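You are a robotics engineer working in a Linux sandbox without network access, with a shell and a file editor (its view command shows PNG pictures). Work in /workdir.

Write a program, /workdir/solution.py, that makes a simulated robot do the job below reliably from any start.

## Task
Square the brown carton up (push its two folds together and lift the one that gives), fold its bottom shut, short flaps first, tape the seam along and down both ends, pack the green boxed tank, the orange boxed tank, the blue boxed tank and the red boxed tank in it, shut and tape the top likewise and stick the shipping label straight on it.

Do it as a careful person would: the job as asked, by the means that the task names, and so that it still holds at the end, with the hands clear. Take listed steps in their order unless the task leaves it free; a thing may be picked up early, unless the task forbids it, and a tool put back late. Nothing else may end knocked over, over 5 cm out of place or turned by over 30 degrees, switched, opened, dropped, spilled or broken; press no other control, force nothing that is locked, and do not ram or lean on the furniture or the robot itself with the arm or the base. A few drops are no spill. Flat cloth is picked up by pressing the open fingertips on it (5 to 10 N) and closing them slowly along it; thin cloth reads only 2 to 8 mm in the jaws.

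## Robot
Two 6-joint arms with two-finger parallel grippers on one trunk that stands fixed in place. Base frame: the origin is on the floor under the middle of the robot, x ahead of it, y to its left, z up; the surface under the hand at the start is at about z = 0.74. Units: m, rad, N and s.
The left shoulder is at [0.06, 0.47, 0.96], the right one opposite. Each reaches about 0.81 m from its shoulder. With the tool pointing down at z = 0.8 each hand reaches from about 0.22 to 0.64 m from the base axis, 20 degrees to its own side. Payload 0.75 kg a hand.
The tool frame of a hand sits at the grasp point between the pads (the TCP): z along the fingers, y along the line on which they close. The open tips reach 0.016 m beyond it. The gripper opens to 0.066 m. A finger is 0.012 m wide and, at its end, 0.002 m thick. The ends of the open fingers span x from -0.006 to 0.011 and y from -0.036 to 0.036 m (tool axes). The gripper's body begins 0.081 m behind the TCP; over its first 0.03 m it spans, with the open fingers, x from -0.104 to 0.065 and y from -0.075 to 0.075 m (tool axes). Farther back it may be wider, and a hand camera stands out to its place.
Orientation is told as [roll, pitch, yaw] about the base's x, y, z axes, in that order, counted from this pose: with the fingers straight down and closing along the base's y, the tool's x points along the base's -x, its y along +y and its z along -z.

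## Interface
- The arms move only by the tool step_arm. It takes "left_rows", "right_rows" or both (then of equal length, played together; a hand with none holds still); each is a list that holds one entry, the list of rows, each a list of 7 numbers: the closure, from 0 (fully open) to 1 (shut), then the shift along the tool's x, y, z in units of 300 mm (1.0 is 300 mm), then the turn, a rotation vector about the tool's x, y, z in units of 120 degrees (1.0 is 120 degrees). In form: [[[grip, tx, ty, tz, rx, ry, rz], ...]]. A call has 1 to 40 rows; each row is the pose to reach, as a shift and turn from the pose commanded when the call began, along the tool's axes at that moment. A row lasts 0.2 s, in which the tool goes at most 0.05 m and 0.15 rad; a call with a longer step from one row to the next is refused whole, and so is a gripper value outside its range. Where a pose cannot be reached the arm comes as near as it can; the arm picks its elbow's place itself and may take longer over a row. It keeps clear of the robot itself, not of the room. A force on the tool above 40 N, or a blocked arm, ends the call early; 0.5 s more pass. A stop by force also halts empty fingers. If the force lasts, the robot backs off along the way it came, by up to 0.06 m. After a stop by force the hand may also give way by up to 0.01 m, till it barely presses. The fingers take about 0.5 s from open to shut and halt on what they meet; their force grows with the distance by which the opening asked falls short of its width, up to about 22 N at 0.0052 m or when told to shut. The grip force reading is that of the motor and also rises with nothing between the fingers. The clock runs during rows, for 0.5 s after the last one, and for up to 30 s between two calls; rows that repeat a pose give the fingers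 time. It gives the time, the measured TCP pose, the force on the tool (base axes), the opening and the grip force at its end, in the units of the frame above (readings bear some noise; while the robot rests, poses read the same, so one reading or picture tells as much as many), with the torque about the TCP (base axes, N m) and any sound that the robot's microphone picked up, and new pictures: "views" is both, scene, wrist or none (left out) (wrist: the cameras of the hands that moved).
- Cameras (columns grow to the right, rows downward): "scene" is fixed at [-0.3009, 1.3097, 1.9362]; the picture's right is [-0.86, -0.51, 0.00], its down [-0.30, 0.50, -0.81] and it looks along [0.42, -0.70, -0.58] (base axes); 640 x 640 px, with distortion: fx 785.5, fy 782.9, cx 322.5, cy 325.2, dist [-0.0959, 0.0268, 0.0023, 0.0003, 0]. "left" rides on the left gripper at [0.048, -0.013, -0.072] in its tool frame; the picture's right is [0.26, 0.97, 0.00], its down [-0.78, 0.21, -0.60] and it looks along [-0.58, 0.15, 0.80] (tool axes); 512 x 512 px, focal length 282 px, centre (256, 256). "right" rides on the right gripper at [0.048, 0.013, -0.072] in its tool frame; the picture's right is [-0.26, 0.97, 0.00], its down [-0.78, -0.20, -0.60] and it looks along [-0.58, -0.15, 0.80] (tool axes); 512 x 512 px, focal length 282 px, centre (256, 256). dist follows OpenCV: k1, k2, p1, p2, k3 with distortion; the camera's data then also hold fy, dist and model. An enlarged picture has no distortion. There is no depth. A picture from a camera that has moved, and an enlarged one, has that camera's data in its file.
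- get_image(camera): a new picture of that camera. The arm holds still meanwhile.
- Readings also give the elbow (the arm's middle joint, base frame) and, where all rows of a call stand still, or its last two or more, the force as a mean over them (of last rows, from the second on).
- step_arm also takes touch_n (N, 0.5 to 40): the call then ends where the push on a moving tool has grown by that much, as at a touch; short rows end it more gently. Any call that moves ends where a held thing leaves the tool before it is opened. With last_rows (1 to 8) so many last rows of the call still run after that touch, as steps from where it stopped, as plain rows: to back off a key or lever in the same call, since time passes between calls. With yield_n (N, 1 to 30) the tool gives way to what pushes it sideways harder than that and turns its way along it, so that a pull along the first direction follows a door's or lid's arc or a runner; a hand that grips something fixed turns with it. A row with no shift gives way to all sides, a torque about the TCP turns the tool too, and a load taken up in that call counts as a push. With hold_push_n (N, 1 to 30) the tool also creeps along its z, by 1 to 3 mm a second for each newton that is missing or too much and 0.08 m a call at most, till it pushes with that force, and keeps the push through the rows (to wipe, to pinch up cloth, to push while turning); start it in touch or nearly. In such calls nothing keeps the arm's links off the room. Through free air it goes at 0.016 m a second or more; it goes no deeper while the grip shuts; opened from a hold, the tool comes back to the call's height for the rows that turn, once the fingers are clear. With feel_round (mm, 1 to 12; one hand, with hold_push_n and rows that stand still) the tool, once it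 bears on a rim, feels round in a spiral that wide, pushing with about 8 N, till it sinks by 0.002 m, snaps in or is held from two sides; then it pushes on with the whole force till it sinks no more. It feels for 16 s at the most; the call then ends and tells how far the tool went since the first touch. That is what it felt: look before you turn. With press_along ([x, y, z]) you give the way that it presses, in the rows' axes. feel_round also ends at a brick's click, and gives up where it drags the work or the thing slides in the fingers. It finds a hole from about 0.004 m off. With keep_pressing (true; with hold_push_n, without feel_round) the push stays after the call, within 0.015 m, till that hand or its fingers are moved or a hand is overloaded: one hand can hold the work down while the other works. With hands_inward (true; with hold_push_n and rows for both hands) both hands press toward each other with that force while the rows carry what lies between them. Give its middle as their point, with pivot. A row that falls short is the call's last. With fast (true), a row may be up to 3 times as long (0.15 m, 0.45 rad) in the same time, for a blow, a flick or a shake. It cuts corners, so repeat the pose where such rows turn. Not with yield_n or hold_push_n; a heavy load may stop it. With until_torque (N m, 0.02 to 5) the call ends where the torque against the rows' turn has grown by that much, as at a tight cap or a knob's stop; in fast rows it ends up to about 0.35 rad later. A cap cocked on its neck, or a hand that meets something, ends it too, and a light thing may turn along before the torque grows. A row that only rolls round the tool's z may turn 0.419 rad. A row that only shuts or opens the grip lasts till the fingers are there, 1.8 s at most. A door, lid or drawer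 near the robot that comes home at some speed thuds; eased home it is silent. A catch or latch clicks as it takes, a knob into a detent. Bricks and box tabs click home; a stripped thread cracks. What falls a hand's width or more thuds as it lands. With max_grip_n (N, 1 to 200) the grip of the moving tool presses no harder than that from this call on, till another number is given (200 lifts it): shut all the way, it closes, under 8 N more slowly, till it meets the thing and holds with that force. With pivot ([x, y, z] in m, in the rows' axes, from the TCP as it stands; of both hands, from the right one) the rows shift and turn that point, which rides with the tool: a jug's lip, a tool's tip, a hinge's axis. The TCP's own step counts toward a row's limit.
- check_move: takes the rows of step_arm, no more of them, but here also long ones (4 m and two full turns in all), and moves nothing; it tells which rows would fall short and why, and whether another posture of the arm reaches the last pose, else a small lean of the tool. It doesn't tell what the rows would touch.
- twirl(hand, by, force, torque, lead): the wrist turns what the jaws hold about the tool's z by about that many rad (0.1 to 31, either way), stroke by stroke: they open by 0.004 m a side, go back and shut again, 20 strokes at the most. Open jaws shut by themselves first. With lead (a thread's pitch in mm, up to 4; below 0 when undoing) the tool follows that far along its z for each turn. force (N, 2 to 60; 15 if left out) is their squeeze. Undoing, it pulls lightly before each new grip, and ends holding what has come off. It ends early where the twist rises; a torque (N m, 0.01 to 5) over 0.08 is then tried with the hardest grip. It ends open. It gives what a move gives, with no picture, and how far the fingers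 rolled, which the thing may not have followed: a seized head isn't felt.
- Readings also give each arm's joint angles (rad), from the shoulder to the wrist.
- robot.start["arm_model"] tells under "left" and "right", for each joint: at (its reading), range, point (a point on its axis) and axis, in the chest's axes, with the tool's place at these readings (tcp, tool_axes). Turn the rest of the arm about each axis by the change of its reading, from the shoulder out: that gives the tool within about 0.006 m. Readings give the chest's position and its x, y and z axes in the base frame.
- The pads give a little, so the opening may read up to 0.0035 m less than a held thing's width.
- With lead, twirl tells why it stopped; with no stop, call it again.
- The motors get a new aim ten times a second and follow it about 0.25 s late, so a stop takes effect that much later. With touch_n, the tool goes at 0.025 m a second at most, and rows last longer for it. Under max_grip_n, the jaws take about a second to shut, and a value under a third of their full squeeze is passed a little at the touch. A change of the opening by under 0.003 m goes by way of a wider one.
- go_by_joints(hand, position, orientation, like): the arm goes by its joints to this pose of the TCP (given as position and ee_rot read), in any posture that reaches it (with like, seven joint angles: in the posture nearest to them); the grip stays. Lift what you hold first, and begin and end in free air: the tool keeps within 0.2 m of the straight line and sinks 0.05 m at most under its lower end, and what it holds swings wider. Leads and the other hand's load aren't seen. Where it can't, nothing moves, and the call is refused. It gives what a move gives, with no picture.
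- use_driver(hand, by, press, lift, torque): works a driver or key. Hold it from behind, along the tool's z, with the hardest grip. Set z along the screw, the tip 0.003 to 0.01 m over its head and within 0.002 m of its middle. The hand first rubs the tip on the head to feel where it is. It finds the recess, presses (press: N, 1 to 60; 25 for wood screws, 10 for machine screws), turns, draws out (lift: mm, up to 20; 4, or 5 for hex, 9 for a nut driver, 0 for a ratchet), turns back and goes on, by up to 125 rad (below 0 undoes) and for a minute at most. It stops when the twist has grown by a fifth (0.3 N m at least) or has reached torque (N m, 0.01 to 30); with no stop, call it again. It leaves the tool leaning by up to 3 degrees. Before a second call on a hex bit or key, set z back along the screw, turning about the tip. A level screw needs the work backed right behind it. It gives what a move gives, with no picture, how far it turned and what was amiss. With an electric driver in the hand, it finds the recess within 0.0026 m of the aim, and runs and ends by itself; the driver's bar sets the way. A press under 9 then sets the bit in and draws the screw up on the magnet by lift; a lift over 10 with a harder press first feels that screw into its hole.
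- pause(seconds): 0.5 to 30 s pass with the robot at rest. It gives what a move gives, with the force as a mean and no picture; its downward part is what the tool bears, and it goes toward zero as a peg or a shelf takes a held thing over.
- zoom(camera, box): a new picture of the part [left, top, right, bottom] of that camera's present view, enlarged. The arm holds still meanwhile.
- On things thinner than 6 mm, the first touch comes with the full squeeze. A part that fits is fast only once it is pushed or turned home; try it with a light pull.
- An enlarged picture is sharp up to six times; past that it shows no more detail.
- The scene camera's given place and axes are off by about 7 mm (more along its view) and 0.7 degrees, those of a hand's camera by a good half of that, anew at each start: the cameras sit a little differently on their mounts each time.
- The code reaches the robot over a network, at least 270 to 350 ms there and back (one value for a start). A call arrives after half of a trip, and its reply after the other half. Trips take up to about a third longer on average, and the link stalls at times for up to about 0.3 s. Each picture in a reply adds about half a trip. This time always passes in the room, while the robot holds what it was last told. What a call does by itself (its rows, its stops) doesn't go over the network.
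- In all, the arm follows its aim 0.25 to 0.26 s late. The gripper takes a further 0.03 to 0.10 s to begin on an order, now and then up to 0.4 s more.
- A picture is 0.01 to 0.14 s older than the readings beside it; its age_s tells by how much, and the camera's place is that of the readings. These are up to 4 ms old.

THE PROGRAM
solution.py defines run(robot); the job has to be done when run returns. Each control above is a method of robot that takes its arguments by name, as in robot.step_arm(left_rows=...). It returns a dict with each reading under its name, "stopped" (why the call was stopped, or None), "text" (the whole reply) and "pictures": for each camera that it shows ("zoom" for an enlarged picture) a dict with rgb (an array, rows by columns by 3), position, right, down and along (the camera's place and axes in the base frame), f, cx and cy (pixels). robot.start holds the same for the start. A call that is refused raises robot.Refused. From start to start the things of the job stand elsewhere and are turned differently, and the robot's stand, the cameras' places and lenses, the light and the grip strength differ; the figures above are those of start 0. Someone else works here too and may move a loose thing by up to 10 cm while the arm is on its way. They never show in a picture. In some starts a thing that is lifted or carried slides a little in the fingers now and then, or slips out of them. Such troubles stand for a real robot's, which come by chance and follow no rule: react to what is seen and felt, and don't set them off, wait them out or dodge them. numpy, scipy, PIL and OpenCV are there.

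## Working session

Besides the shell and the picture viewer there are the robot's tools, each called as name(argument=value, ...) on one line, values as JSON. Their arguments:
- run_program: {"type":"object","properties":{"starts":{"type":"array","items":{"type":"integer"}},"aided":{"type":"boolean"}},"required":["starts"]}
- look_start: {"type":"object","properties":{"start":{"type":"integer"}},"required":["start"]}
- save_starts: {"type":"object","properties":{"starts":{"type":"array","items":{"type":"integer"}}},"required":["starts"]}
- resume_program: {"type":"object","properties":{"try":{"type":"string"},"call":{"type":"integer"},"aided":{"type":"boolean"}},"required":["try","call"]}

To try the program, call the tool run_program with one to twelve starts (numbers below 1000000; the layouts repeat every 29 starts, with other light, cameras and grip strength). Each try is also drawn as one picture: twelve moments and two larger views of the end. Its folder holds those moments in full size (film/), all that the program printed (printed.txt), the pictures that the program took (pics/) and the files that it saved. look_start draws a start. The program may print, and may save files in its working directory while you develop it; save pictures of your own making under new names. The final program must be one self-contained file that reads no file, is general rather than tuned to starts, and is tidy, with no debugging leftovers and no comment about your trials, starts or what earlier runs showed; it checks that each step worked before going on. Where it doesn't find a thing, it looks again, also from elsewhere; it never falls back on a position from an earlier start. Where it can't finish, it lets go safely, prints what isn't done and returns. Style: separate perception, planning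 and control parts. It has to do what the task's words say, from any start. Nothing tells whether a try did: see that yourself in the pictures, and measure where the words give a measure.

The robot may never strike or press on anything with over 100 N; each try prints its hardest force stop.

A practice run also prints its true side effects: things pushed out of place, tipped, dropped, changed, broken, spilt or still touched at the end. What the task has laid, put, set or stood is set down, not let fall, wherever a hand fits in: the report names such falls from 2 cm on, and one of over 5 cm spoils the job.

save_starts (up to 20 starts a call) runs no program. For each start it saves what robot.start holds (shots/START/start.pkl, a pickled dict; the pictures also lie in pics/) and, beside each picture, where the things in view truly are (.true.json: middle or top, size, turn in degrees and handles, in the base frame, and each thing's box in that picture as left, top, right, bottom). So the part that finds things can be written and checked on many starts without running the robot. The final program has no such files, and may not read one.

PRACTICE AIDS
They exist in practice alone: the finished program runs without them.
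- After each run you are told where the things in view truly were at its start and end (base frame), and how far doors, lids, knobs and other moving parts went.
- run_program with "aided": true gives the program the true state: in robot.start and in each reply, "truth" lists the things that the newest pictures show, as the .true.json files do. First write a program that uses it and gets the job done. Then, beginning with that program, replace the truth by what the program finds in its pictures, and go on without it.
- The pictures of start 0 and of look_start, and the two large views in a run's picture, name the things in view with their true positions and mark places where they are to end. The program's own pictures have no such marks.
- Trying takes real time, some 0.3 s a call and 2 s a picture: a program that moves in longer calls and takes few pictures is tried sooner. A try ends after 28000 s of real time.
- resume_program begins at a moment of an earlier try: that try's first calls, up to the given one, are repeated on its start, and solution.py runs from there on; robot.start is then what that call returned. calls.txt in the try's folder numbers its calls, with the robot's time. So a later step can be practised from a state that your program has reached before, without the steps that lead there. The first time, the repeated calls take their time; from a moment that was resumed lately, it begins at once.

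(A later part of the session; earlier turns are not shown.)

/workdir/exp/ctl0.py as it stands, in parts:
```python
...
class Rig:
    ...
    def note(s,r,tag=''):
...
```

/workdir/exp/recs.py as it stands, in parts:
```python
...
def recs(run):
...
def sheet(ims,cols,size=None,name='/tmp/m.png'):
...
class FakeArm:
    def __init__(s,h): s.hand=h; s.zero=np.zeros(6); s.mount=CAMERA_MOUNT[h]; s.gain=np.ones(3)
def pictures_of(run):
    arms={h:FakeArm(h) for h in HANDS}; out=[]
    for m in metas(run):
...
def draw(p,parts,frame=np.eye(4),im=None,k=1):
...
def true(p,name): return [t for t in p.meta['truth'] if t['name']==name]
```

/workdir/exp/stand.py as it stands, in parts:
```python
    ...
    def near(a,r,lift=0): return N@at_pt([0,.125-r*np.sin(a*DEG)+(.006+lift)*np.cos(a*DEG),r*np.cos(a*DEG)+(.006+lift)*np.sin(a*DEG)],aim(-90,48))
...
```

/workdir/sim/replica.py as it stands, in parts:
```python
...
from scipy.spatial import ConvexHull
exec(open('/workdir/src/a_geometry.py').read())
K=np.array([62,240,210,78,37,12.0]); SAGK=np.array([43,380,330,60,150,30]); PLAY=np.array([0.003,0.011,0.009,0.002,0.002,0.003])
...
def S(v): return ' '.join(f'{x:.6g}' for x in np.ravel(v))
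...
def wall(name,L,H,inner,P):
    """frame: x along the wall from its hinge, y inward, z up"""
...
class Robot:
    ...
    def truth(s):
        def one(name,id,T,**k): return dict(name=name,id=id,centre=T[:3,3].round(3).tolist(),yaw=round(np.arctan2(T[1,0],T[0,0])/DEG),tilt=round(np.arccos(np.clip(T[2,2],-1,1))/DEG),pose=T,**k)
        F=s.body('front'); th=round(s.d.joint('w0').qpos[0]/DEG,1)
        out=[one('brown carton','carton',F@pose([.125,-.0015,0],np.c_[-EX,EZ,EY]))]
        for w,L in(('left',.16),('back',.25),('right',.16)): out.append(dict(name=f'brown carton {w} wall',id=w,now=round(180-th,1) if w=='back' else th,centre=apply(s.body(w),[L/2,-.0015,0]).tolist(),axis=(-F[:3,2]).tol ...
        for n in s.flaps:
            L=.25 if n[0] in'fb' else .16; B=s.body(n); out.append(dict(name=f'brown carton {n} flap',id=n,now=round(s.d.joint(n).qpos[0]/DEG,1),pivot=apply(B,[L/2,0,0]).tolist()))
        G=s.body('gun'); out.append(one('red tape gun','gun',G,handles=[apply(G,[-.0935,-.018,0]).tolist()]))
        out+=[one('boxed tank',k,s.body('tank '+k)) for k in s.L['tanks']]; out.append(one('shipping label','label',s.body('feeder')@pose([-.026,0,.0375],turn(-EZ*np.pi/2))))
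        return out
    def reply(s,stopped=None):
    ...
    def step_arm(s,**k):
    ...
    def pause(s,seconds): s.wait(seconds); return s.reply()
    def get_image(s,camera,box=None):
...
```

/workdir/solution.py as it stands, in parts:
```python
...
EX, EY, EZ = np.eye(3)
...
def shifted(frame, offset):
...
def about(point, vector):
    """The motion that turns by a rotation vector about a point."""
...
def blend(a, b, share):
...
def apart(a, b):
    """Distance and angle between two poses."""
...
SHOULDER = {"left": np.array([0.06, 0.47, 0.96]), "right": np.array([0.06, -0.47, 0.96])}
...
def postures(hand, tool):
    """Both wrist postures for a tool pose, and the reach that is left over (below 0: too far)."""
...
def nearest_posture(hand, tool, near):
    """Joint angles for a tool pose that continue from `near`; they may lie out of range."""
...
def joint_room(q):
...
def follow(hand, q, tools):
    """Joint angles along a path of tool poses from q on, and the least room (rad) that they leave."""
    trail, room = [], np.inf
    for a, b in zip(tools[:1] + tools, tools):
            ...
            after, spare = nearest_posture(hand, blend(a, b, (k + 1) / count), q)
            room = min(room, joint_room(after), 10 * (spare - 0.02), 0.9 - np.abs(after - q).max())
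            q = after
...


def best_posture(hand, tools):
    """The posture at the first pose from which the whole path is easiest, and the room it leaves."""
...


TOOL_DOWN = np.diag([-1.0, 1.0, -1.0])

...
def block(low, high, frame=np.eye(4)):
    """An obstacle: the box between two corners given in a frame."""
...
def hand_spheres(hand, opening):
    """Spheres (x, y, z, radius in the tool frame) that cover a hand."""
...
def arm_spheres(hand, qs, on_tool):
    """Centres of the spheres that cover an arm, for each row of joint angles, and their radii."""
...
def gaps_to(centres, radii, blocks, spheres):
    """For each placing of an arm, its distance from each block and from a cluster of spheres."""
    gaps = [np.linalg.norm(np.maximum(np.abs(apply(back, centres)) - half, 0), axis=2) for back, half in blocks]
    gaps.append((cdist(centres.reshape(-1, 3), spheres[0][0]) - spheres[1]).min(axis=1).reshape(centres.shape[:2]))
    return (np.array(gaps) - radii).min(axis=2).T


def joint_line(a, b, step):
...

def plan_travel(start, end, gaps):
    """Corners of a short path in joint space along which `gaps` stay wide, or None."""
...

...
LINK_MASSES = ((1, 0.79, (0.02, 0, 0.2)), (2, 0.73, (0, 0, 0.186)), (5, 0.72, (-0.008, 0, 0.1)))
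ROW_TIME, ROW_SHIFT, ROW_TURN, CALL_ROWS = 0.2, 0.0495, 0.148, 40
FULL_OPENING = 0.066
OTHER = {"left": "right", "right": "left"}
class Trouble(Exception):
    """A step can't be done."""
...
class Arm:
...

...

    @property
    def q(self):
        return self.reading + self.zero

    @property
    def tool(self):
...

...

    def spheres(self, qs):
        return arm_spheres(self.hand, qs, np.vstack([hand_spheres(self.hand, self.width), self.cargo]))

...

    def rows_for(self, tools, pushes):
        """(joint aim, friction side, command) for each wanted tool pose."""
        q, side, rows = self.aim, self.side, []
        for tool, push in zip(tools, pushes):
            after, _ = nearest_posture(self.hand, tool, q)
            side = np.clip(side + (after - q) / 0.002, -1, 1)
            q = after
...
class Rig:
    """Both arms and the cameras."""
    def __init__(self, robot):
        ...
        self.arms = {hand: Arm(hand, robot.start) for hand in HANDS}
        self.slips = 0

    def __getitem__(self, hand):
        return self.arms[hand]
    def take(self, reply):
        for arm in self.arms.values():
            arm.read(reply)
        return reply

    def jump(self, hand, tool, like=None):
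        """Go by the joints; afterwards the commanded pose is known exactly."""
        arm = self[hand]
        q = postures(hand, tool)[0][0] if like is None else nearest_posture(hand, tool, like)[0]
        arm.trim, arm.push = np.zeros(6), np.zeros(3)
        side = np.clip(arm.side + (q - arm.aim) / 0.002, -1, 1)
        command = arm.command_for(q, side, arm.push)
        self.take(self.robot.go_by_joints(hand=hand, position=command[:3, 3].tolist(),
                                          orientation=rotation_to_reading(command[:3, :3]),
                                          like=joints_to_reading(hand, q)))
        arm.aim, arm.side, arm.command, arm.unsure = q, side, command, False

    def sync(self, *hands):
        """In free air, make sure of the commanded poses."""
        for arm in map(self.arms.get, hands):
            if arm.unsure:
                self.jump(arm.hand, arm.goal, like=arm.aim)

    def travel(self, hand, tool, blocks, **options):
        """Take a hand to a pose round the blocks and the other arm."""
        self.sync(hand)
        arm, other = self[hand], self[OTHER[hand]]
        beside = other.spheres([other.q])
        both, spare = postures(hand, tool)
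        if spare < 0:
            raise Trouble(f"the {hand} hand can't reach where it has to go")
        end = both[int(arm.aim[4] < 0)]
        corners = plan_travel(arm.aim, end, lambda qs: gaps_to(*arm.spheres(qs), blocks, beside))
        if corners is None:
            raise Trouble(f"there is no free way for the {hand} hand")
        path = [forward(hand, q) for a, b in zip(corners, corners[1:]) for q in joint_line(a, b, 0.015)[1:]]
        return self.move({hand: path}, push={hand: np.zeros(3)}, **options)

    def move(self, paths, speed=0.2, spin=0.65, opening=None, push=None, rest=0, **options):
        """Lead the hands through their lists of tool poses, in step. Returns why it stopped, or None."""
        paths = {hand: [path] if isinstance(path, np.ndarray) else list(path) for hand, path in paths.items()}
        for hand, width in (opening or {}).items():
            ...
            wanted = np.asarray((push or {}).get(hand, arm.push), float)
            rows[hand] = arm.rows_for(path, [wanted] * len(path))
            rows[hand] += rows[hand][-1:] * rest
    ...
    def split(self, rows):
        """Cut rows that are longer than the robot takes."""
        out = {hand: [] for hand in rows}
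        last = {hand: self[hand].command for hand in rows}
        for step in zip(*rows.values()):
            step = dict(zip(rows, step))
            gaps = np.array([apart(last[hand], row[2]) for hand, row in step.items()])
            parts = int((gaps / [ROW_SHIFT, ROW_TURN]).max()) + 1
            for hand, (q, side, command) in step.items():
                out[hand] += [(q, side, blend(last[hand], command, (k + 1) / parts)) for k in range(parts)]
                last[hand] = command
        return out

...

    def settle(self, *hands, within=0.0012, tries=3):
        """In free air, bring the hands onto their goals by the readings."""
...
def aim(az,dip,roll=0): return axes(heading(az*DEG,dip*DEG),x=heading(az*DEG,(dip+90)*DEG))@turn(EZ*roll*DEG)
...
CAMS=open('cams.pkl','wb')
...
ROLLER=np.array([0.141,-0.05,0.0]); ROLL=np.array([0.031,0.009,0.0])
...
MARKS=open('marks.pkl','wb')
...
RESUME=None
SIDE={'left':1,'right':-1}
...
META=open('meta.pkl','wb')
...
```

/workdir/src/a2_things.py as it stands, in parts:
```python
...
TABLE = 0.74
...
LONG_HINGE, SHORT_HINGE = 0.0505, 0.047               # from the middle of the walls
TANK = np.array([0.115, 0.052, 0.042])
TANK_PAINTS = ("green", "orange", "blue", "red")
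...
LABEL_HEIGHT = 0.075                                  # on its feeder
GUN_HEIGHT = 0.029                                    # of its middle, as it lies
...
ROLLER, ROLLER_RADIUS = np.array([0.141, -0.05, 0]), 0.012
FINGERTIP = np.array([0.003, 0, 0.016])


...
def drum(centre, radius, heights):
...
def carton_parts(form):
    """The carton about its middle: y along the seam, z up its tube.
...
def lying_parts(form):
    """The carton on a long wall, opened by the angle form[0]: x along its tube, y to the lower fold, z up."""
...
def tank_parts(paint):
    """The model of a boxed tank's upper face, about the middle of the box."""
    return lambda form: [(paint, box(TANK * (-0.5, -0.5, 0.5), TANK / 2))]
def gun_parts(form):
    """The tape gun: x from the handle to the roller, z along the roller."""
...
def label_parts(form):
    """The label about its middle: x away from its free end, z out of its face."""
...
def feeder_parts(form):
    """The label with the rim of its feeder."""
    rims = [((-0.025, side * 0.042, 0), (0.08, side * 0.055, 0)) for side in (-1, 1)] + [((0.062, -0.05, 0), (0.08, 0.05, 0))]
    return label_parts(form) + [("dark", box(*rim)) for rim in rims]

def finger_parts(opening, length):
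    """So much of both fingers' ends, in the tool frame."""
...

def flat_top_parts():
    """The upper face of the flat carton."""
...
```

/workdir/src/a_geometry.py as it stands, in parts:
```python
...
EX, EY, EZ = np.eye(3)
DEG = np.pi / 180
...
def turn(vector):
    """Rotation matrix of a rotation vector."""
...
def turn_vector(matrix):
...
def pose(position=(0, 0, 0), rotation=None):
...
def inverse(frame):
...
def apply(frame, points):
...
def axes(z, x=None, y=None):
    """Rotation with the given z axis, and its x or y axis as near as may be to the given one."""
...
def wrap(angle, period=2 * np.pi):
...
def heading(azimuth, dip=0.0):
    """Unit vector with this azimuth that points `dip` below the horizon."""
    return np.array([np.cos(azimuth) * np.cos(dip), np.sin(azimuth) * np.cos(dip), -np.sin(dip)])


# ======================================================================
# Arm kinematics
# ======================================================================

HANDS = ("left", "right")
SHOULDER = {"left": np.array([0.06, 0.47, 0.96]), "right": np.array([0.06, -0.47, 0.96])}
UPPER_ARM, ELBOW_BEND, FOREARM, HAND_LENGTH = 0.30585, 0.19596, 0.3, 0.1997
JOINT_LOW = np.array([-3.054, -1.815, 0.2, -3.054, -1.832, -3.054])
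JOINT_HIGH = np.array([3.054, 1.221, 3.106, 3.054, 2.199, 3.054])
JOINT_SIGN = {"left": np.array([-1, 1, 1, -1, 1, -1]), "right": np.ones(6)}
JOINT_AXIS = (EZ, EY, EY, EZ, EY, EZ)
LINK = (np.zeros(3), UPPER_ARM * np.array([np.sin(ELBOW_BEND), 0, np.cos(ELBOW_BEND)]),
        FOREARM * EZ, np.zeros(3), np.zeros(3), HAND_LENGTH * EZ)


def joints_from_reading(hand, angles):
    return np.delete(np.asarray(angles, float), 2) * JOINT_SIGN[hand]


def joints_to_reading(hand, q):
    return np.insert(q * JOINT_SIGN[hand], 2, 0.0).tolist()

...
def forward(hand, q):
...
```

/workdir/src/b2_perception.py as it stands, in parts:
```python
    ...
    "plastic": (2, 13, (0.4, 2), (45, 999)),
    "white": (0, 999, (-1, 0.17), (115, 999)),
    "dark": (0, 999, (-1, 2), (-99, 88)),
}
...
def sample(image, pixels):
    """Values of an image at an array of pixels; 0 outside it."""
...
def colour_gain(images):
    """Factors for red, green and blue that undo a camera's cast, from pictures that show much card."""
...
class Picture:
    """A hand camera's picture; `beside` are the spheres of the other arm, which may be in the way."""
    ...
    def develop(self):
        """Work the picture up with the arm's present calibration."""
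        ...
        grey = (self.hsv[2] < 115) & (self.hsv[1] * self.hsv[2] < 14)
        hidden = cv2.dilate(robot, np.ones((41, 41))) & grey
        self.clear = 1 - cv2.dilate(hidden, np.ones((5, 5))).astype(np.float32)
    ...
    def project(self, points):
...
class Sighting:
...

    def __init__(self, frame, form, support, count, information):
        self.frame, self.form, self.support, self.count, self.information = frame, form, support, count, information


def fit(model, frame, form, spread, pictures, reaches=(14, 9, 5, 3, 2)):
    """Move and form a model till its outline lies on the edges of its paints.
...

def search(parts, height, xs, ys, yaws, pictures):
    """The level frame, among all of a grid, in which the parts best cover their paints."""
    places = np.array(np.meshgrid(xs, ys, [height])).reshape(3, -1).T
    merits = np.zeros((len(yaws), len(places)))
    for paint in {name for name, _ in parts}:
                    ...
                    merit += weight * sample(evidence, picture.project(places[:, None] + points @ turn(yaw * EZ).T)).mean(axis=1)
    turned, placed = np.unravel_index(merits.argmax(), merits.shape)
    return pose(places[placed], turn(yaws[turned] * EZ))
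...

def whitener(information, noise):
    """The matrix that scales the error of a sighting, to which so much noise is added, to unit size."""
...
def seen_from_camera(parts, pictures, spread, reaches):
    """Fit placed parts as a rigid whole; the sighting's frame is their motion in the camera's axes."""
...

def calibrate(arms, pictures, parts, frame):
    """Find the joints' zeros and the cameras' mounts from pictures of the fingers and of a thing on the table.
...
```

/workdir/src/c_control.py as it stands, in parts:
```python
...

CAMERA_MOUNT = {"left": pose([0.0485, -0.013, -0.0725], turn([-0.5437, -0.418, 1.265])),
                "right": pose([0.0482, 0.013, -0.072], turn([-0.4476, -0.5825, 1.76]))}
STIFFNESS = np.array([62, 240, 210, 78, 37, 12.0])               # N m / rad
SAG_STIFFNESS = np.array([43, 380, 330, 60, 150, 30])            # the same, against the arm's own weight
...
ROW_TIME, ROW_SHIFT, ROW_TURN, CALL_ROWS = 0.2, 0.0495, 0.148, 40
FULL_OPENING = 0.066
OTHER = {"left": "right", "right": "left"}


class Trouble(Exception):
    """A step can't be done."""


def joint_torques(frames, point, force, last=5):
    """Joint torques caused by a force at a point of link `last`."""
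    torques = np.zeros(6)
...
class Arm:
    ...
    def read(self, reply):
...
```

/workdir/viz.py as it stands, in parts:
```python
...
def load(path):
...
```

```bash
cd /workdir && cat exp/sq8.py exp/pop3.py | cut -c1-260; for r in runs/0{10,11,12,13,14,15,16,17}_start0; do echo $r $(wc -l < $r/log.txt); done; for r in $(grep -l " free " runs/0[23]*/log.txt | tail -1); do echo $r; sed 's/  */ /g' $r | cut -c1-130 | head -12; done
```

```text
def run(robot):
    g=begin(robot)
    R=aim(90,73,0); pt=[-0.002,0,0.016]; C=[tr(g,'brown carton')]
    def st(tag):
        c=C[0]=tr(g,'brown carton') or C[0]; log(g.robot.n,g.robot.time,tag,mm(apply(g['right'].tool,pt)),g['right'].force.round(),mm(c['centre']),c['yaw'],c['tilt'],'th',wall_angle(g))
    def M(): c=C[0]; return pose([*c['centre'][:2],0],turn(EZ*(c['yaw']+90)*DEG))
    def P(a,r,x=0): return np.array([x,-0.125-r*np.cos(a*DEG)-0.003*np.sin(a*DEG),0.743+r*np.sin(a*DEG)-0.003*np.cos(a*DEG)])
    def T(a,r=0.15): return M()@at_pt(P(a,r),R,pt)
    def L(a,r,dip): return M()@at_pt([0,0.125-r*np.cos(a*DEG)+0.003*np.sin(a*DEG),0.743+r*np.sin(a*DEG)+0.003*np.cos(a*DEG)],aim(-90,dip,180),[0.008,0,0.016])
    g.move({'right':[T(55,.155),T(65,.152),T(78,.148),T(90,.145)],'left':[L(55,0,72),L(65,0.01,68),L(78,0.025,58),L(90,0.04,48)]},speed=0.06,push={'right':[0,0,0],'left':[0,0,0]}); st('90'); shot(g); mark(g,'th90')
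    V=aim(90,60,-90); s=np.sign(-V[2,1]); tip=np.array([-0.002,0.033*s,0.016])
    here=apply(g['right'].goal,tip)
    mid=M()[:3,:3]@turn(EY*25*DEG*np.sign((R@[0,s,0])[0]))@R
    g.move({'right':[at_pt(here,mid,tip),at_pt(here,M()[:3,:3]@V,[0.003,0.033*s,0.016])]},spin=0.5); st('rolled')
    x=apply(inverse(M()),here)[0]
    V=aim(90,76,-90)
    def U(a,dz=0): return M()@at_pt([x,-0.128-0.16*np.cos(a*DEG),0.746+0.16*np.sin(a*DEG)-0.016+dz],V,[0.003,0.033*s,0.016])
    g.move({'right':U(90,-0.004)}); st('pressed')
    g.move({'left':shifted(g['left'].goal,[0,0.03,0.0])},speed=0.03); st('left off')
    g.move({'left':shifted(g['left'].goal,[0,0.2,0.2])}); st('left away'); shot(g); mark(g,'held')
    g.move({'right':[U(a,-0.004) for a in (100,110,120)]},speed=0.05); st('120'); mark(g,'th120')
    g.move({'right':shifted(g['right'].goal,[0,-0.01,0.03])},speed=0.02); st('up')
    g.move({'right':shifted(g['right'].goal,[0,-0.03,0.05])},speed=0.03); st('up'); shot(g)
def run(robot):
    g=begin(robot)
    def st(t): c=tr(g,'brown carton'); log(g.robot.n,t,'th',wall_angle(g),'z',c['centre'][2],c['tilt'],*[f"{mm(apply(g[h].tool,[.003,0,.016]))} F{g[h].force.round()}" for h in HANDS])
    for trial,(RL,pl,dr,mode) in enumerate([(aim(-90,72,180),[.008,0,.016],80,'in'),(aim(-90,72,90),[.003,-.033,.016],80,'in'),(aim(-90,72,180),[.008,0,.016],73,'one')]):
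        c=tr(g,'brown carton'); M=pose([*c['centre'][:2],0],turn(EZ*(c['yaw']+90)*DEG)); u=M[:3,1]
        if pl[1] and (RL@pl)[1]<0: pl[1]*=-1
        L=lambda y,z: M@at_pt([0,y,z],RL,pl); R=lambda y,z: M@at_pt([0,y,z],aim(90,dr,0),[-.002,0,.016])
        g.jump('left',L(.135,.79)); g.jump('right',R(-.297,.79))
        g.move({'left':L(.135,.75),'right':R(-.297,.752)}); g.move({'left':L(.135,.738),'right':R(-.297,.7435)},speed=.02)
        yl=apply(inverse(M)@g['left'].tool,pl)[1]
        g.move({'right':R(yl-.411,.7435)},speed=.03); st('in')
        g.move({h:g[h].goal for h in HANDS},push={'left':-8*u,'right':8*u})
        g.move({'right':R(yl-.411,.76)},speed=.03); st('up')
        still=[[[0,0,0,0,0,0,0]]*20]
        for f in (20,25,30):
            if mode=='in': r=g.take(g.robot.step_arm(left_rows=still,right_rows=still,hold_push_n=f,hands_inward=True))
            else: r=g.take(g.robot.step_arm(right_rows=still,hold_push_n=f,press_along=(g['right'].command[:3,:3].T@u).tolist()))
            st(f)
            if f==20: log([l for l in r['text'].split('\n') if not l.startswith(('left_','right_','chest','time'))][:4])
            if wall_angle(g)>5 or r['stopped']: break
        g.take(g.robot.pause(seconds=1)); st('after')
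        rows={}
        for h,s in(('left',1),('right',-1)):
            B=g[h].command[:3,:3].T; back=max(0,s*g[h].force@u)*.0024+.01
            rows[h+'_rows']=[[[0,*(B@(s*u*back*min(1,k/5)+EZ*.008*max(0,k-5))/.3).tolist(),0,0,0] for k in range(1,11)]]
        g.take(g.robot.step_arm(**rows)); st('away')
runs/010_start0 41
runs/011_start0 54
runs/012_start0 33
runs/013_start0 60
runs/014_start0 37
runs/015_start0 35
runs/016_start0 3
runs/017_start0 27
runs/029_start0/log.txt
7 11s up th 2.0 0 0 0 - | 0 0 0 - [443 76 746] -90.0 2 l[441 210 742] F[-1 12 12] r[ 443 -216 755] F[ 0 -12 -3]
8 15s 26 th 7.6 0 0 0 - | 0 0 0 - [454 76 742] -90.0 0 l[451 210 742] F[-12 30 16] r[ 457 -215 758] F[ -7 -31 3]
9 18s 7 th 7.7 0 0 0 - | 0 0 0 - [452 76 742] -91.0 0 l[451 210 743] F[ 7 10 8] r[ 451 -215 758] F[ 5 -12 -2]
10 20s 25 th 8.9 0 0 0 - | 0 0 0 - [450 76 753] -91.0 5 l[449 211 742] F[3 9 6] r[ 447 -210 800] F[ 1 -11 -2]
11 23s 75 th 79.5 0 0 0 - | 0 0 0 - [448 73 743] -92.0 1 l[449 211 743] F[6 3 8] r[441 -94 891] F[-5 -7 2]
12 26s rest th 21.9 0 0 0 - | 0 0 0 - [449 75 742] -91.0 0 l[449 211 742] F[3 1 6] r[ 438 -223 787] F[ 6 3 -4]
13 28s free th 21.9 0 0 0 - | 0 0 0 - [449 75 742] -91.0 0 l[441 216 798] F[ 4 -2 -2] r[ 440 -222 828] F[-1 0 -3]
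15 29s shot th 21.9 . | - 0 0 - [449 75 742] -91.0 0
MARK rest 15
19 41s K0 th 21.9 . | 0 0 0 - [449 75 742] -91.0 0 l[449 183 759] F[-16 12 26] r[ 442 -174 799] F[0 1 2]
20 42s K1 th 28.1 . | 0 0 0 - [453 77 743] -90.0 1 l[452 178 761] F[-3 8 2] r[ 452 -153 815] F[ -6 -12 2]
21 45s 55 th 55.7 . | 0 0 0 - [449 60 783] -91.0 19 l[450 156 848] F[ 0 5 -6] r[ 446 -154 843] F[ 5 -1 0]
```

```bash
cd /workdir && cat > /tmp/r1.py <<'E'
import sys,os; sys.path.insert(0,'exp')
from recs import *
for r in sorted(os.listdir('runs'))[:34]:
    try: R=recs(r)
    except Exception: continue
    o=[]
    for x in R:
        T={t['name']:t for t in x.get('truth') or []}; w=T.get('brown carton left wall') or T.get('brown carton right wall'); c=T.get('brown carton',{})
        if w and 'now' in w:
            s=f"{w['now']:.0f}"+(f"/{c.get('tilt')}" if c.get('tilt') else '')
            if not o or o[-1]!=s: o.append(s)
    if len(o)>1: print(r,*o[:26])
E
python3 /tmp/r1.py
```

```text
009_start0 2 2/1 2/9 2/16 2/18 2/14
010_start0 2 2/1
011_start0 2 2/2
012_start0 2 3 6 10
014_start0 2 2/1 2 2/3 2/1 2 6 2 2/4 2/1 2 2/1 9/1 3 14 6 4/1 2 2/1 2
015_start0 2 5/1 16/1 32 45 60 76 94 98 100/1 86 68 46
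017_start0 77/1 16/11
018_start0 101/11 102/11 101/10 95 80/1 76 85 82 44
024_start0 2 2/3 2/6 2/10 2/20 2/21 70/2 25
025_start0 2 2/1 2 2/1 2 2/1 2/2 2 2/1 2 2/1 2/2 2/1 2 2/2 2 2/1 2 2/1
026_start0 25 73 70/1 61/24 57/31 60/29 23
027_start0 5/1 5/4 16/1 15/1 10/3 2
028_start0 2 2/2 8 2 2/2 6/1 2 2/2 2/3 4/2 7 2
029_start0 2 2/2 8 9/5 80/1 22 28/1 56/19 83/29 100/32 109/92 109/90 114/90 133/90 91/90 129/90 130/90 96/90 135/90 98/90 135/90 99/90
030_start0 114/90 133/90 91/90 89/90 91/90 88/90 87/90 81/90 74/90 35/90 48/94 36/90 49/93 37/90 50/95
031_start0 74/90 73/90 70/90 66/90 60/90
```

```bash
cd /workdir && mkdir -p old && cp -r src old/src && cp mk.sh old/ && cd src && mv a_geometry.py 1_geometry.py && mv a2_things.py 2_things.py && mv b2_perception.py 3_perception.py && mv b_planning.py 4_travel.py && mv c_control.py 6_control.py && cd .. && sed -i "s#src/a_geometry.py#src/1_geometry.py#" sim/replica.py && python3 - <<'E'
s=open('src/1_geometry.py').read()
s=s.replace('''np.cos(dip), -np.sin(dip)])

''','''np.cos(dip), -np.sin(dip)])


def pointing(azimuth, dip, roll=0):
    """Rotation whose z axis has this azimuth and dip; at roll 0 its x axis is the lower side. In degrees."""
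    return axes(heading(azimuth * DEG, dip * DEG), x=heading(azimuth * DEG, (dip + 90) * DEG)) @ turn(EZ * roll * DEG)


def sin(degrees):
    return np.sin(degrees * DEG)


def cos(degrees):
    return np.cos(degrees * DEG)


def yaw_of(frame):
    return np.arctan2(frame[1, 0], frame[0, 0])


def offset_of(frame):
    return np.r_[frame[:3, 3], turn_vector(frame[:3, :3])]

''',1)
c=open('src/6_control.py').read(); a=c.index('CAMERA_MOUNT = '); b=c.index('STIFFNESS = ')
s=s.replace('''HAND_LENGTH * EZ)

''','''HAND_LENGTH * EZ)
'''+c[a:b]+'''FULL_OPENING = 0.066
TIP = np.array([0.003, 0, 0.016])          # between the fingertips, in the tool frame
TIP_EDGE = np.array([0.005, 0, 0])         # from there to their edge on the camera's side


def tip_at(place, rotation, edge=0):
    """The tool pose that has the fingertips, or their edge on one side, at a place."""
    return pose(np.asarray(place) - rotation @ (TIP + edge * TIP_EDGE), rotation)

''',1).replace('HANDS = ("left", "right")\n','HANDS = ("left", "right")\nOTHER = {"left": "right", "right": "left"}\nSIDE = {"left": 1, "right": -1}\n')
open('src/1_geometry.py','w').write(s)
open('src/6_control.py','w').write((c[:a]+c[b:]).replace('FULL_OPENING = 0.066\nOTHER = {"left": "right", "right": "left"}\n',''))
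s=open('src/2_things.py').read().replace('FINGERTIP = np.array([0.003, 0, 0.016])\n','').replace('def flat_top_parts():','def flat_parts(form):')
open('src/2_things.py','w').write(s)

s=open('src/3_perception.py').read()
s=s.replace("np.ones((41, 41))","np.ones((17, 17))")
s=s.replace('''def search(parts, height, xs, ys, yaws, pictures):
    """The level frame, among all of a grid, in which the parts best cover their paints."""
    places = np.array(np.meshgrid(xs, ys, [height])).reshape(3, -1).T
''','''def search(parts, near, radius, swing, pictures):
    """Level frames, shifted and turned from `near` by so much at most, in which the parts best cover their paints."""
    steps, yaws = np.arange(-radius, radius + 1e-6, 0.01), yaw_of(near) + np.linspace(-swing, swing, 15)
    places = near[:3, 3] + np.array(np.meshgrid(steps, steps, [0])).reshape(3, -1).T
''')
a=s.index("    turned, placed = np.unravel"); b=s.index("def whitener")
s=s[:a]+'''    while merits.max() > -np.inf:
        turned, placed = np.unravel_index(merits.argmax(), merits.shape)
        yield pose(places[placed], turn(yaws[turned] * EZ))
        merits[max(turned - 1, 0):turned + 2, np.linalg.norm(places - places[placed], axis=1) < 0.025] = -np.inf


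def locate(model, near, pictures, form=(), unsure=(), radius=0.13, swing=0.6, context=None):
    """The best sighting of a level thing round where it is expected; `context` is a fuller model to search with."""
    form, spread = np.array(form, float), np.r_[0.01, 0.01, 0, 0, 0, 0.1, unsure]
    best = fit(model, near, form, spread, pictures)
    starts = search((context or model)(form), near, radius, swing, pictures)
    for _ in range(8):
        if best.support > 0.75 and best.good:
            break
        best = max(best, fit(model, next(starts), form, spread, pictures), key=lambda seen: seen.count * seen.support)
    return best


def table_edge(pictures):
    """How far ahead of the robot the table begins."""
    xs = np.arange(0.2, 0.45, 0.005)
    points = np.stack(np.meshgrid(xs, np.linspace(-0.4, 0.3, 30), [TABLE], indexing="ij"), axis=-1)[:, :, 0]
    balance = sum(sample(np.where(picture.hsv[2] > 110, picture.clear, -picture.clear), picture.project(points)).sum(axis=1)
                  for picture in pictures)
    return xs[np.cumsum(balance).argmin()]


# ======================================================================
# Perception: calibration of the arms and their cameras
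# ======================================================================

'''+s[b:]
a=s.index("def calibrate(")
s=s[:a]+'''def calibrate(arms, pictures, things, rounds):
    """Find the joints' zeros and the cameras' mounts from pictures of the fingers and of things on the table.

    things: (parts, guessed frame) by name. Returns the things' frames, and how many sightings agree for each arm.
    """
    spread = np.r_[np.tile(np.repeat([0.015, 0.035, 0.004, 0.005], 3), 2), np.tile([0.05, 0.05, 0.001, 0.2], len(things))]
    x = np.r_[np.ravel([[arms[hand].zero, offset_of(inverse(CAMERA_MOUNT[hand]) @ arms[hand].mount)] for hand in HANDS]),
              np.zeros(4 * len(things))] / spread

    def unpack(x):
        x = x * spread
        own = {hand: (part[:6], CAMERA_MOUNT[hand] @ pose(part[6:9], turn(part[9:])))
               for hand, part in zip(HANDS, x[:24].reshape(2, 12))}
        return own, {name: frame @ pose(part[:3], turn(part[3] * EZ))
                     for (name, (_, frame)), part in zip(things.items(), x[24:].reshape(-1, 4))}

    def errors(x, notes):
        own, frames = unpack(x)
        tools = {picture: forward(picture.arm.hand, picture.reading + own[picture.arm.hand][0]) for picture in pictures}
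        out = []
        for picture, name, guess, seen, scale in notes:
            camera = tools[picture] @ own[picture.arm.hand][1]
            out.append(scale @ (offset_of(inverse(camera) @ frames.get(name, tools[picture]) @ guess) - seen))
        return np.reshape(out, (-1, 6))

    for widest in rounds:
        notes, frames, reaches = [], unpack(x)[1], [reach for reach in (40, 28, 18, 10, 6, 3, 2) if reach <= widest]
        for picture in pictures:
            targets = [(name, parts, frames[name], (widest * 4e-4, widest * 1e-3), 10) for name, (parts, _) in things.items()]
            targets.append((None, finger_parts(picture.width, 0.04), picture.camera @ inverse(picture.arm.mount), (0.005, 0.006), 100))
            for name, parts, frame, unsure, overlap in targets:
                seen = seen_from_camera([(paint, apply(frame, corners)) for paint, corners in parts], [picture], unsure, reaches)
                if seen.support > 0.7 and seen.count > 25:
                    notes.append((picture, name, inverse(frame) @ picture.camera, offset_of(seen.frame),
                                  whitener(seen.information / overlap, (0.0007, 0.002))))
        x = least_squares(lambda x: np.r_[errors(x, notes).ravel(), x], x, loss="soft_l1", f_scale=2, max_nfev=10).x
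        own, frames = unpack(x)
        for hand, arm in arms.items():
            arm.recalibrate(*own[hand])
        for picture in pictures:
            picture.develop()
    agreeing = [note[0].arm.hand for note, error in zip(notes, errors(x, notes)) if note[1] and np.linalg.norm(error) < 4]
    return frames, {hand: agreeing.count(hand) for hand in HANDS}
'''
s=s.replace('''support, count, information

''','''support, count, information
        self.good = support > 0.55 and count > 30

''',1)
open('src/3_perception.py','w').write(s)
s=open('exp/recs.py').read().replace("s.gain=np.ones(3)\n","s.gain=np.ones(3)\n    def recalibrate(s,z,m): s.zero,s.mount=z,m\n"); open('exp/recs.py','w').write(s)
E
cat > /tmp/t5.py <<'E'
import sys,time; sys.path.insert(0,'exp')
from recs import *
def rep(F,t,D,per=360,off=0,s=None):
    F=inverse(D)@F; return f"{((F[:3,3]-t['centre'])*1000).round().astype(int)[:2]} {wrap(yaw_of(F)/DEG-t['yaw']-off,per):.1f}"+(f" {s.support:.2f}/{s.count}" if s else '')
CAL={}
for s in(0,1,2,3,4,5,6,8):
    t0=time.time(); arms,P=pictures_of(f'052_start{s}'); tag=lambda *t:[p for p in P if p.meta['tag'] in t]; T=lambda n:[t for p in P for t in true(p,n)]; C=tag('cal')
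    for h in HANDS: arms[h].gain=colour_gain([p.raw for p in C if p.arm.hand==h])
    calibrate(arms,P,{},[40]); F=next(search(flat_parts(()),pose((.44,.04,TABLE)),.15,.5,C)); things={'carton':(flat_parts(()),F)}
    fr,n=calibrate(arms,P,things,[40,18]); things={'carton':(flat_parts(()),fr['carton'])}; S={}; L,R=[[p for p in P if p.arm.hand==h and p.meta['tag']!='cal'][:2] for h in HANDS]
    for col in TANK_PAINTS: S[col]=locate(tank_parts(col),pose((.46,.3,TABLE+.021)),L,radius=.2,swing=1.47); things[col]=(tank_parts(col)(()),S[col].frame)
    S['gun']=locate(gun_parts,pose((.48,-.35,TABLE+GUN_HEIGHT)),R,radius=.16); things['gun']=(gun_parts(())[::2],S['gun'].frame)
    S['label']=locate(label_parts,pose((.6,-.48,TABLE+LABEL_HEIGHT)),R,radius=.2,context=feeder_parts); things['label']=(label_parts(()),S['label'].frame)
    fr,n=calibrate(arms,P,things,[10,6]); c=T('brown carton')[0]; D=fr['carton']@inverse(pose([*c['centre'][:2],fr['carton'][2,3]],turn(EZ*(c['yaw']+90)*DEG)))
    print(s,n.values(),round(table_edge(P),3),rep(fr['carton'],c,np.eye(4),360,90),*[rep(fr[k],min(T('boxed tank'),key=lambda t:np.linalg.norm(t['centre']-fr[k][:3,3])),D,180,0,S[k]) for k in TANK_PAINTS],rep(fr['gun'],T('red tape gun')[0],D,360,0,S['gun']),rep(fr['label'],T('shipping label')[0],D,360,90,S['label']),round(time.time()-t0),sep='|')
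    CAL[s]={h:dict(zero=a.zero,mount=a.mount,gain=a.gain) for h,a in arms.items()}; CAL[s]['fr']=fr
pickle.dump(CAL,open('sim/cal.pkl','wb'))
E
python3 /tmp/t5.py
```

```text
0|dict_values([24, 14])|0.245|[-6  1] 0.1|[1 0] 0.2 0.93/135|[ 1 -1] 0.4 0.99/153|[0 0] 0.1 0.98/65|[1 0] 0.4 1.00/59|[6 2] -0.0 0.75/228|[0 1] 0.1 0.84/53|7
1|dict_values([26, 18])|0.305|[ 7 -7] -0.8|[ 2 -1] -0.1 0.93/132|[2 0] 0.0 1.00/122|[ 1 -1] -0.9 0.84/70|[1 0] -0.0 0.92/46|[7 1] 0.0 0.74/209|[-1  1] -0.5 0.96/73|7
2|dict_values([23, 17])|0.305|[6 4] 0.4|[1 0] -0.5 0.95/150|[ 2 -1] -0.1 1.00/106|[ 0 -1] 0.1 1.00/87|[1 0] 0.7 0.98/47|[4 0] -0.1 0.74/177|[-1 -1] 0.4 0.97/76|7
3|dict_values([27, 14])|0.3|[3 0] 0.0|[-1 -1] 0.3 0.95/131|[-1 -1] -0.4 0.99/120|[-2 -1] -0.5 1.00/72|[-3 -1] -0.7 0.96/47|[6 1] -0.4 0.76/212|[0 2] -0.2 1.00/33|7
4|dict_values([21, 13])|0.3|[0 3] 0.2|[1 0] -0.3 0.86/113|[2 0] 0.2 0.71/89|[ 0 -1] -0.0 0.93/38|[-1  1] 0.3 0.96/69|[5 2] -0.3 0.80/246|[-193  163] 1.9 0.21/33|7
5|dict_values([23, 17])|0.245|[6 1] 0.6|[2 0] -1.0 0.87/129|[3 0] -0.8 0.82/104|[ 0 -1] -0.7 1.00/75|[-1 -1] -0.0 0.83/53|[ 3 -1] -0.5 0.64/183|[-2  0] -0.3 0.61/78|7
6|dict_values([22, 14])|0.295|[-4  0] -0.0|[1 0] 0.2 0.92/133|[1 0] 0.5 0.98/43|[0 0] 0.4 0.99/70|[-1  1] 0.3 0.99/68|[6 2] -0.1 0.68/198|[-167  152] -0.6 0.32/53|7
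8|dict_values([19, 14])|0.315|[-9  0] 0.4|[1 0] -0.6 0.83/99|[1 1] 0.3 0.88/109|[-2  0] -1.2 0.90/66|[-1  0] -0.7 0.88/57|[4 2] -0.0 0.76/198|[-2  2] -0.7 0.95/75|7
```

```bash
cd /workdir && cat > /tmp/t6.py <<'E'
import sys,time; sys.path.insert(0,'exp')
from recs import *
CAL=pickle.load(open('sim/cal.pkl','rb')); ims=[]
for s in CAL:
    arms,P=pictures_of(f'052_start{s}')
    for h in HANDS: vars(arms[h]).update(CAL[s][h])
    T=lambda n:[t for p in P for t in true(p,n)]; c=T('brown carton')[0]; F=CAL[s]['fr']['carton']; D=F@inverse(pose([*c['centre'][:2],F[2,3]],turn(EZ*(c['yaw']+90)*DEG)))
    t=T('shipping label')[0]; L=D@pose(t['centre'],turn(EZ*(t['yaw']+90)*DEG)); o=[]
    for p in P[-3:]:
        p.develop(); o.append([(int(sample(p.hsv[2],p.project(apply(L,[q])))[0]),int(100*sample(p.hsv[1],p.project(apply(L,[q])))[0])) for q in([.045,-.025,0],[.07,0,0],[-.1,0,-.075])])
    print(s,*o)
    if s in(4,6): ims+=[draw(P[-3],feeder_parts(0),L),draw(P[-2],gun_parts(0),CAL[s]['fr']['gun'],k=2)[:512,256:768]]
sheet(ims,4,400)
E
python3 /tmp/t6.py
```

```text
0 [(220, 11), (90, 10), (183, 2)] [(65, 3), (21, 6), (164, 4)] [(215, 9), (81, 10), (0, 0)]
1 [(247, 2), (82, 16), (165, 7)] [(0, 0), (65, 3), (164, 7)] [(239, 1), (82, 14), (0, 0)]
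2 [(247, 5), (81, 10), (180, 7)] [(0, 0), (71, 14), (0, 0)] [(225, 2), (78, 10), (0, 0)]
3 [(228, 0), (76, 10), (167, 7)] [(92, 2), (23, 6), (60, 6)] [(231, 1), (80, 11), (0, 0)]
4 [(242, 4), (89, 12), (183, 6)] [(31, 8), (25, 5), (163, 6)] [(215, 3), (75, 13), (0, 0)]
5 [(204, 1), (93, 10), (56, 1)] [(0, 0), (79, 13), (0, 0)] [(204, 1), (85, 10), (0, 0)]
6 [(299, 8), (102, 12), (198, 9)] [(28, 11), (27, 7), (167, 8)] [(282, 4), (96, 13), (0, 0)]
8 [(314, 4), (102, 16), (210, 10)] [(0, 0), (91, 17), (180, 10)] [(286, 3), (95, 14), (0, 0)]
```

View /tmp/m.png

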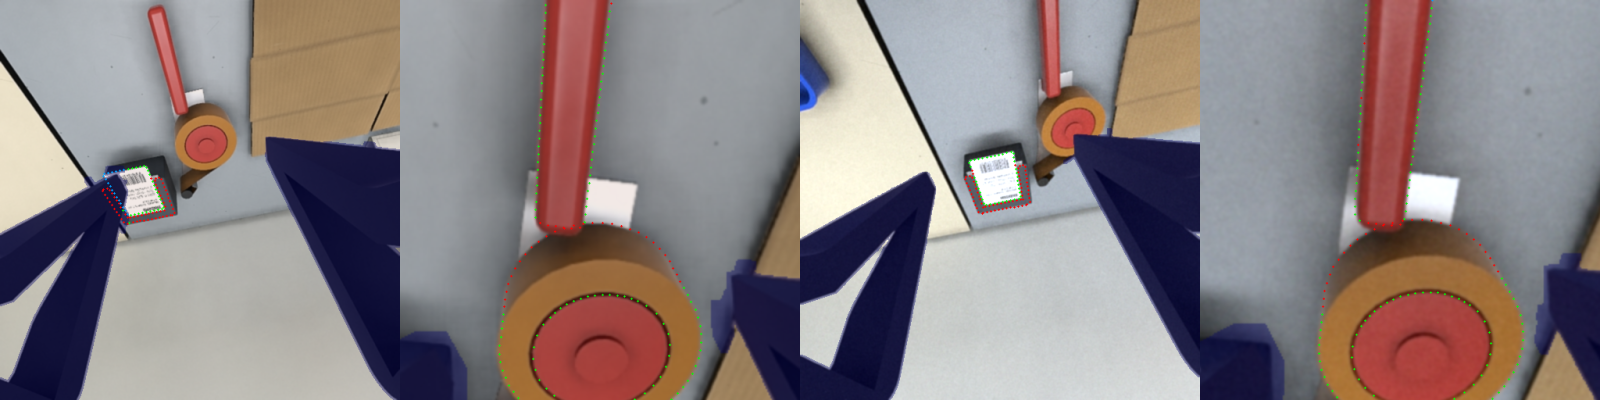

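```bash
cd /workdir && python3 - <<'E'
s=open('src/3_perception.py').read()
s=s.replace('''(115, 999)),
''','''(140, 999)),
    "feeder": (0, 999, (-1, 0.3), (20, 125)),
''')
open('src/3_perception.py','w').write(s)
s=open('src/2_things.py').read().replace('[("dark", box(*rim))','[("feeder", box(*rim))')
s=s.replace('''TANK = np''','''OUTSIDE = np.array([SHORT / 2, LONG / 2, LONG_HINGE]) + BOARD    # half the size of the shut carton
TANK = np''',1)
s=s.replace('''0.012


def box''','''0.012
GUN_MASS, GUN_CENTRE = 0.33, np.array([0.02, -0.01, 0])
EXTENTS = {"gun": ((-0.155, -0.065, -0.03), (0.155, 0.063, 0.028)), "label": ((-0.057, -0.06, -0.075), (0.086, 0.06, 0.002)),
           **{paint: (-TANK / 2, TANK / 2) for paint in TANK_PAINTS}}
GUN_SPHERES = np.array([[0.031, 0.009, 0, 0.06], [0.137, -0.043, 0, 0.032], [0.095, -0.025, 0, 0.035],
                        [-0.09, -0.018, 0, 0.02], [-0.135, -0.018, 0, 0.02]])
TANK_SPHERES = np.array([[x, 0, 0, 0.037] for x in (-0.038, 0, 0.038)])
LABEL_SPHERES = np.array([[-0.025, 0, 0, 0.045], [0.025, 0, -0.015, 0.05]])


def box''',1)
open('src/2_things.py','w').write(s)

s=open('src/6_control.py').read()
s=s.replace('''    @property
    def q(self):''','''    def recalibrate(self, zero, mount):
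        self.aim, self.zero, self.mount = self.aim + zero - self.zero, zero, mount

    def carry(self, grip=np.eye(4), spheres=np.zeros((0, 4)), mass=0.0, centre=np.zeros(3)):
        """Note what the hand holds; `grip` is the tool's pose in that thing's frame."""
        self.load = mass, apply(inverse(grip), centre)
        self.cargo = np.c_[apply(inverse(grip), spheres[:, :3]), spheres[:, 3]]

    @property
    def q(self):''')
s=s.replace('''    def spheres(self, qs):''','''    @property
    def tip(self):
        return apply(self.tool, TIP)

    def spheres(self, qs):''')
s=s.replace('''    def rows_for(self, tools, pushes):''','''    def rows_for(self, tools, push):''').replace('''        for tool, push in zip(tools, pushes):
            after, _ = nearest_posture(self.hand, tool, q)
''','''        for tool in tools:
            after, spare = nearest_posture(self.hand, tool, q)
            if spare < -0.004 or joint_room(after) < 0:
                raise Trouble(f"the {self.hand} hand can't reach where it has to go")
''').replace("arm.rows_for(path, [wanted] * len(path))","arm.rows_for(path, wanted)")
s=s.replace('''        self.slips = 0
''','''        self.slips = 0
        self.sounds = ""
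''').replace('''            arm.read(reply)
        return reply
''','''            arm.read(reply)
        self.sounds += str(reply.get("heard") or "")
        return reply

    def wait(self, seconds):
        self.take(self.robot.pause(seconds=seconds))

    def beside(self, hand):
        other = self[OTHER[hand]]
        centres, radii = other.spheres([other.q])
        return centres[0], radii

    def picture(self, hand):
        return Picture(self.robot.get_image(camera=hand)["pictures"][hand], self[hand], self.beside(hand))

    def set_jaws(self, **openings):
        if any(self[hand].opening != width for hand, width in openings.items()):
            self.move({}, opening=openings)
''')
a=s.index("    def travel("); b=s.index("    def move(")
s=s[:a]+'''    def travel(self, hand, tool, blocks, **options):
        """Take a hand to a pose round the blocks and the other arm."""
        self.sync(hand)
        arm, beside = self[hand], self.beside(hand)
        both, spare = postures(hand, tool)
        end = both[int(arm.aim[4] < 0)]
        corners = None if spare < -0.004 else plan_travel(arm.aim, end, lambda qs: gaps_to(*arm.spheres(qs), blocks, beside))
        if corners is None:
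            raise Trouble(f"there is no free way for the {hand} hand")
        self.move({hand: joint_path(hand, corners)}, **{"speed": 0.24, "spin": 0.72, "push": {hand: 0 * EZ}, **options})

    def flip_wrist(self, hand, straight, blocks):
        """Bend the wrist to its other side, by way of a posture in which it is straight."""
        bend = 0.3 * np.sign(self[hand].aim[4]) * np.eye(6)[4]
        self.travel(hand, forward(hand, straight + bend), blocks)
        self.move({hand: joint_path(hand, [straight + bend, straight - bend])})

'''+s[b:]
s=s.replace('''    def settle(''','''    def push(self, forces, rest=2):
        self.move({hand: self[hand].goal for hand in forces}, push=forces, rest=rest)

    def shift(self, offsets, **options):
        self.move({hand: shifted(self[hand].goal, offset) for hand, offset in offsets.items()}, **options)

    def squeeze(self, force):
        """Let the robot itself press both hands toward each other."""
        still = {hand + "_rows": [[[1 - arm.opening / FULL_OPENING, 0, 0, 0, 0, 0, 0]] * 14] for hand, arm in self.arms.items()}
        self.take(self.robot.step_arm(**still, hold_push_n=force, hands_inward=True))
        for arm in self.arms.values():
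            arm.unsure = True

    def feel(self, hands, way, most, step=0.0015, lag=0.002, point=TIP):
        """Step along `way` till each hand's point is held up; returns where that is, for those that met something."""
        met = {}
        for _ in range(int(most / step)):
            self.shift({hand: step * way for hand in hands if hand not in met})
            for arm in map(self.arms.get, hands):
                if (apply(arm.goal, point) - apply(arm.tool, point)) @ way > lag:
                    met.setdefault(arm.hand, apply(arm.tool, point))
            if len(met) == len(hands):
                break
        return met

    def settle(''')
s=s.replace('''        last = {hand: self[hand].command for hand in rows}
''','''        last = {hand: (self[hand].aim, None, self[hand].command) for hand in rows}
''').replace('''[apart(last[hand], row[2]) for hand, row in step.items()])
            parts = int((gaps / [ROW_SHIFT, ROW_TURN]).max()) + 1''','''[(*apart(last[hand][2], row[2]), np.abs(row[0] - last[hand][0]).max()) for hand, row in step.items()])
            parts = int((gaps / [ROW_SHIFT, ROW_TURN, ROW_JOINT]).max()) + 1''').replace('''                out[hand] += [(q, side, blend(last[hand], command, (k + 1) / parts)) for k in range(parts)]
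                last[hand] = command
''','''                before, _, commanded = last[hand]
                out[hand] += [(before + share * (q - before), side, blend(commanded, command, share))
                              for share in np.linspace(0, 1, parts + 1)[1:]]
            last = step
''').replace("ROW_TURN, CALL_ROWS = 0.2, 0.0495, 0.148, 40","ROW_TURN, ROW_JOINT, CALL_ROWS = 0.2, 0.0495, 0.148, 0.3, 40")
open('src/6_control.py','w').write(s)

s=open('src/4_travel.py').read()
s=s.replace("spheres[0][0])","spheres[0])")
s=s.replace('''def plan_travel(''','''def joint_path(hand, corners):
    return [forward(hand, q) for a, b in zip(corners, corners[1:]) for q in joint_line(a, b, 0.015)[1:]]


def plan_travel(''')
s+='''

def furniture(edge):
    """What the arms keep out of: the table that begins at `edge`, the robot's stand, the wall and the leaning leaflet."""
    return [block((0.1, -1, 0.6), (1, 1, TABLE)), block((-0.2, -0.38, 0.6), (0.19, 0.38, 0.83)),
            block((edge + 0.555, -1, 0.6), (1, 1, 1.6)), block((edge + 0.345, -0.05, TABLE), (1, 0.6, 0.8)),
            block((edge + 0.38, -0.05, TABLE), (1, 0.6, 0.9)), block((edge + 0.43, -0.05, TABLE), (1, 0.6, 1.005))]


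def comfort(hand, tools, branch=0):
    """How far (rad) a path stays from the joints' ends, from full stretch and from a straight wrist."""
    trail, room = follow(hand, postures(hand, tools[0])[0][branch], list(tools))
    return min(room, min(abs(q[4]) for q in trail) - 0.15)


def clearance(hand, tools, opening, blocks, beside=(np.full((1, 3), 9.0), 0)):
    qs = [postures(hand, tool)[0][0] for tool in tools]
    return gaps_to(*arm_spheres(hand, qs, hand_spheres(hand, opening)), blocks, beside).min()


def vantage(hand, target, view, blocks, beside):
    """A tool pose from which the hand's camera sees a target, about as wished: azimuth, dip, distance and spin."""
    mount, random = CAMERA_MOUNT[hand], np.random.default_rng(0)
    for k in range(400):
        azimuth, dip, distance, spin = view + random.normal(size=4) * (20, 8, 0.04, 25) * k / 100
        rotation = pointing(azimuth, dip, spin) @ axes(mount[:3, :3] @ (0, -0.35, 1), x=EX).T
        tool = pose(target - distance * heading(azimuth * DEG, dip * DEG) - rotation @ mount[:3, 3], rotation)
        if comfort(hand, [tool]) > 0.1 and clearance(hand, [tool], FULL_OPENING, blocks, beside) > 0.025:
            return tool
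    return None
'''
open('src/4_travel.py','w').write(s)
s=open('src/1_geometry.py').read()
a=s.index("def best_posture"); b=s.index("TOOL_DOWN = "); s=(s[:a]+s[b:]).replace("10 * (spare - 0.02)","10 * spare")
open('src/1_geometry.py','w').write(s)
E
cat > src/5_plans.py <<'E'


# ======================================================================
# Planning: the hands' poses on the things (angles in degrees)
# ======================================================================

WORK_SPOT = (0.42, -0.04, 138)     # x, y and the seam's azimuth at which both hands reach all flaps
TURN_SPOT = (0.405, -0.05, 168)
PACK_SPOT = (0.405, -0.015, 175)
PARKED = {hand: forward(hand, np.array([10 * side, -20, 100, 0, 90, 0]) * DEG) for hand, side in SIDE.items()}


def spot(place, height):
    x, y, azimuth = place
    return pose((x, y, height), turn(EZ * (azimuth - 90) * DEG))


def paths(steps):
    """From a list of poses by hand to lists by hand."""
    return {hand: [step[hand] for step in steps] for hand in steps[0]}


def inward(to_left, force):
    return {hand: -side * force * to_left for hand, side in SIDE.items()}


def on_flat(frame, ys, zs, right_dip=80):
    """Both hands steep on the middle line of the lying carton, with the inner edges of their tips at these y and z."""
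    return {"left": frame @ tip_at((0, ys[0], zs[0]), pointing(-90, 72, 180), 1),
            "right": frame @ tip_at((0, ys[1], zs[1]), pointing(90, right_dip), -1)}


def lifting_fold(frame, heights, angle, slack=0.0):
    """The left hand stops the lower fold while the right one has the other fold raised to this angle."""
    y, z = -0.118 - slack - 0.163 * cos(angle) - BOARD * sin(angle), 0.161 * sin(angle) - 0.004
    return on_flat(frame, (0.135, y), (heights[0], heights[1] + z), 76)


def diagonal(angle):
    """Length of the line between the two folds of the carton opened so far, and its angle with a long wall."""
    along, across = LONG + SHORT * cos(angle), SHORT * sin(angle)
    return np.hypot(along, across), np.arctan2(across, along) / DEG


def cradles(frame, middle, angle, slope, dips, gaps, backs=(0, 0)):
    """Each hand has one fold between its open fingertips; the line between the folds has this middle and slope."""
    span, inner = diagonal(angle)
    tools = {}
    for (hand, side), dip, gap, back in zip(SIDE.items(), dips, gaps, backs):
        upper, lower = (angle - inner + slope, inner - slope)[::side]
        over, under = np.tan(min(89, upper + dip) * DEG), np.tan(max(0, lower - dip) * DEG)
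        fold = middle + side * (span / 2 + BOARD + back) * np.array([0, cos(slope), -sin(slope)])
        rotation, depth = pointing(-90 * side, dip, -90 * side), gap / (over + under)
        upward = rotation[:, 1] * np.sign(rotation[2, 1])
        tools[hand] = frame @ tip_at(fold + depth * rotation[:, 2] + (gap / 2 - depth * under) * upward, rotation)
    return tools


def lying_cradles(frame, angle, backs=(0, 0)):
    span, inner = diagonal(angle)
    middle = np.array([0, 0.13 - span / 2 * cos(inner), 0.001 + span / 2 * sin(inner)])
    return cradles(frame, middle, angle, inner, (58, 70), (FULL_OPENING,) * 2, backs)


def rocked_cradles(frame, angle, dip, gaps):
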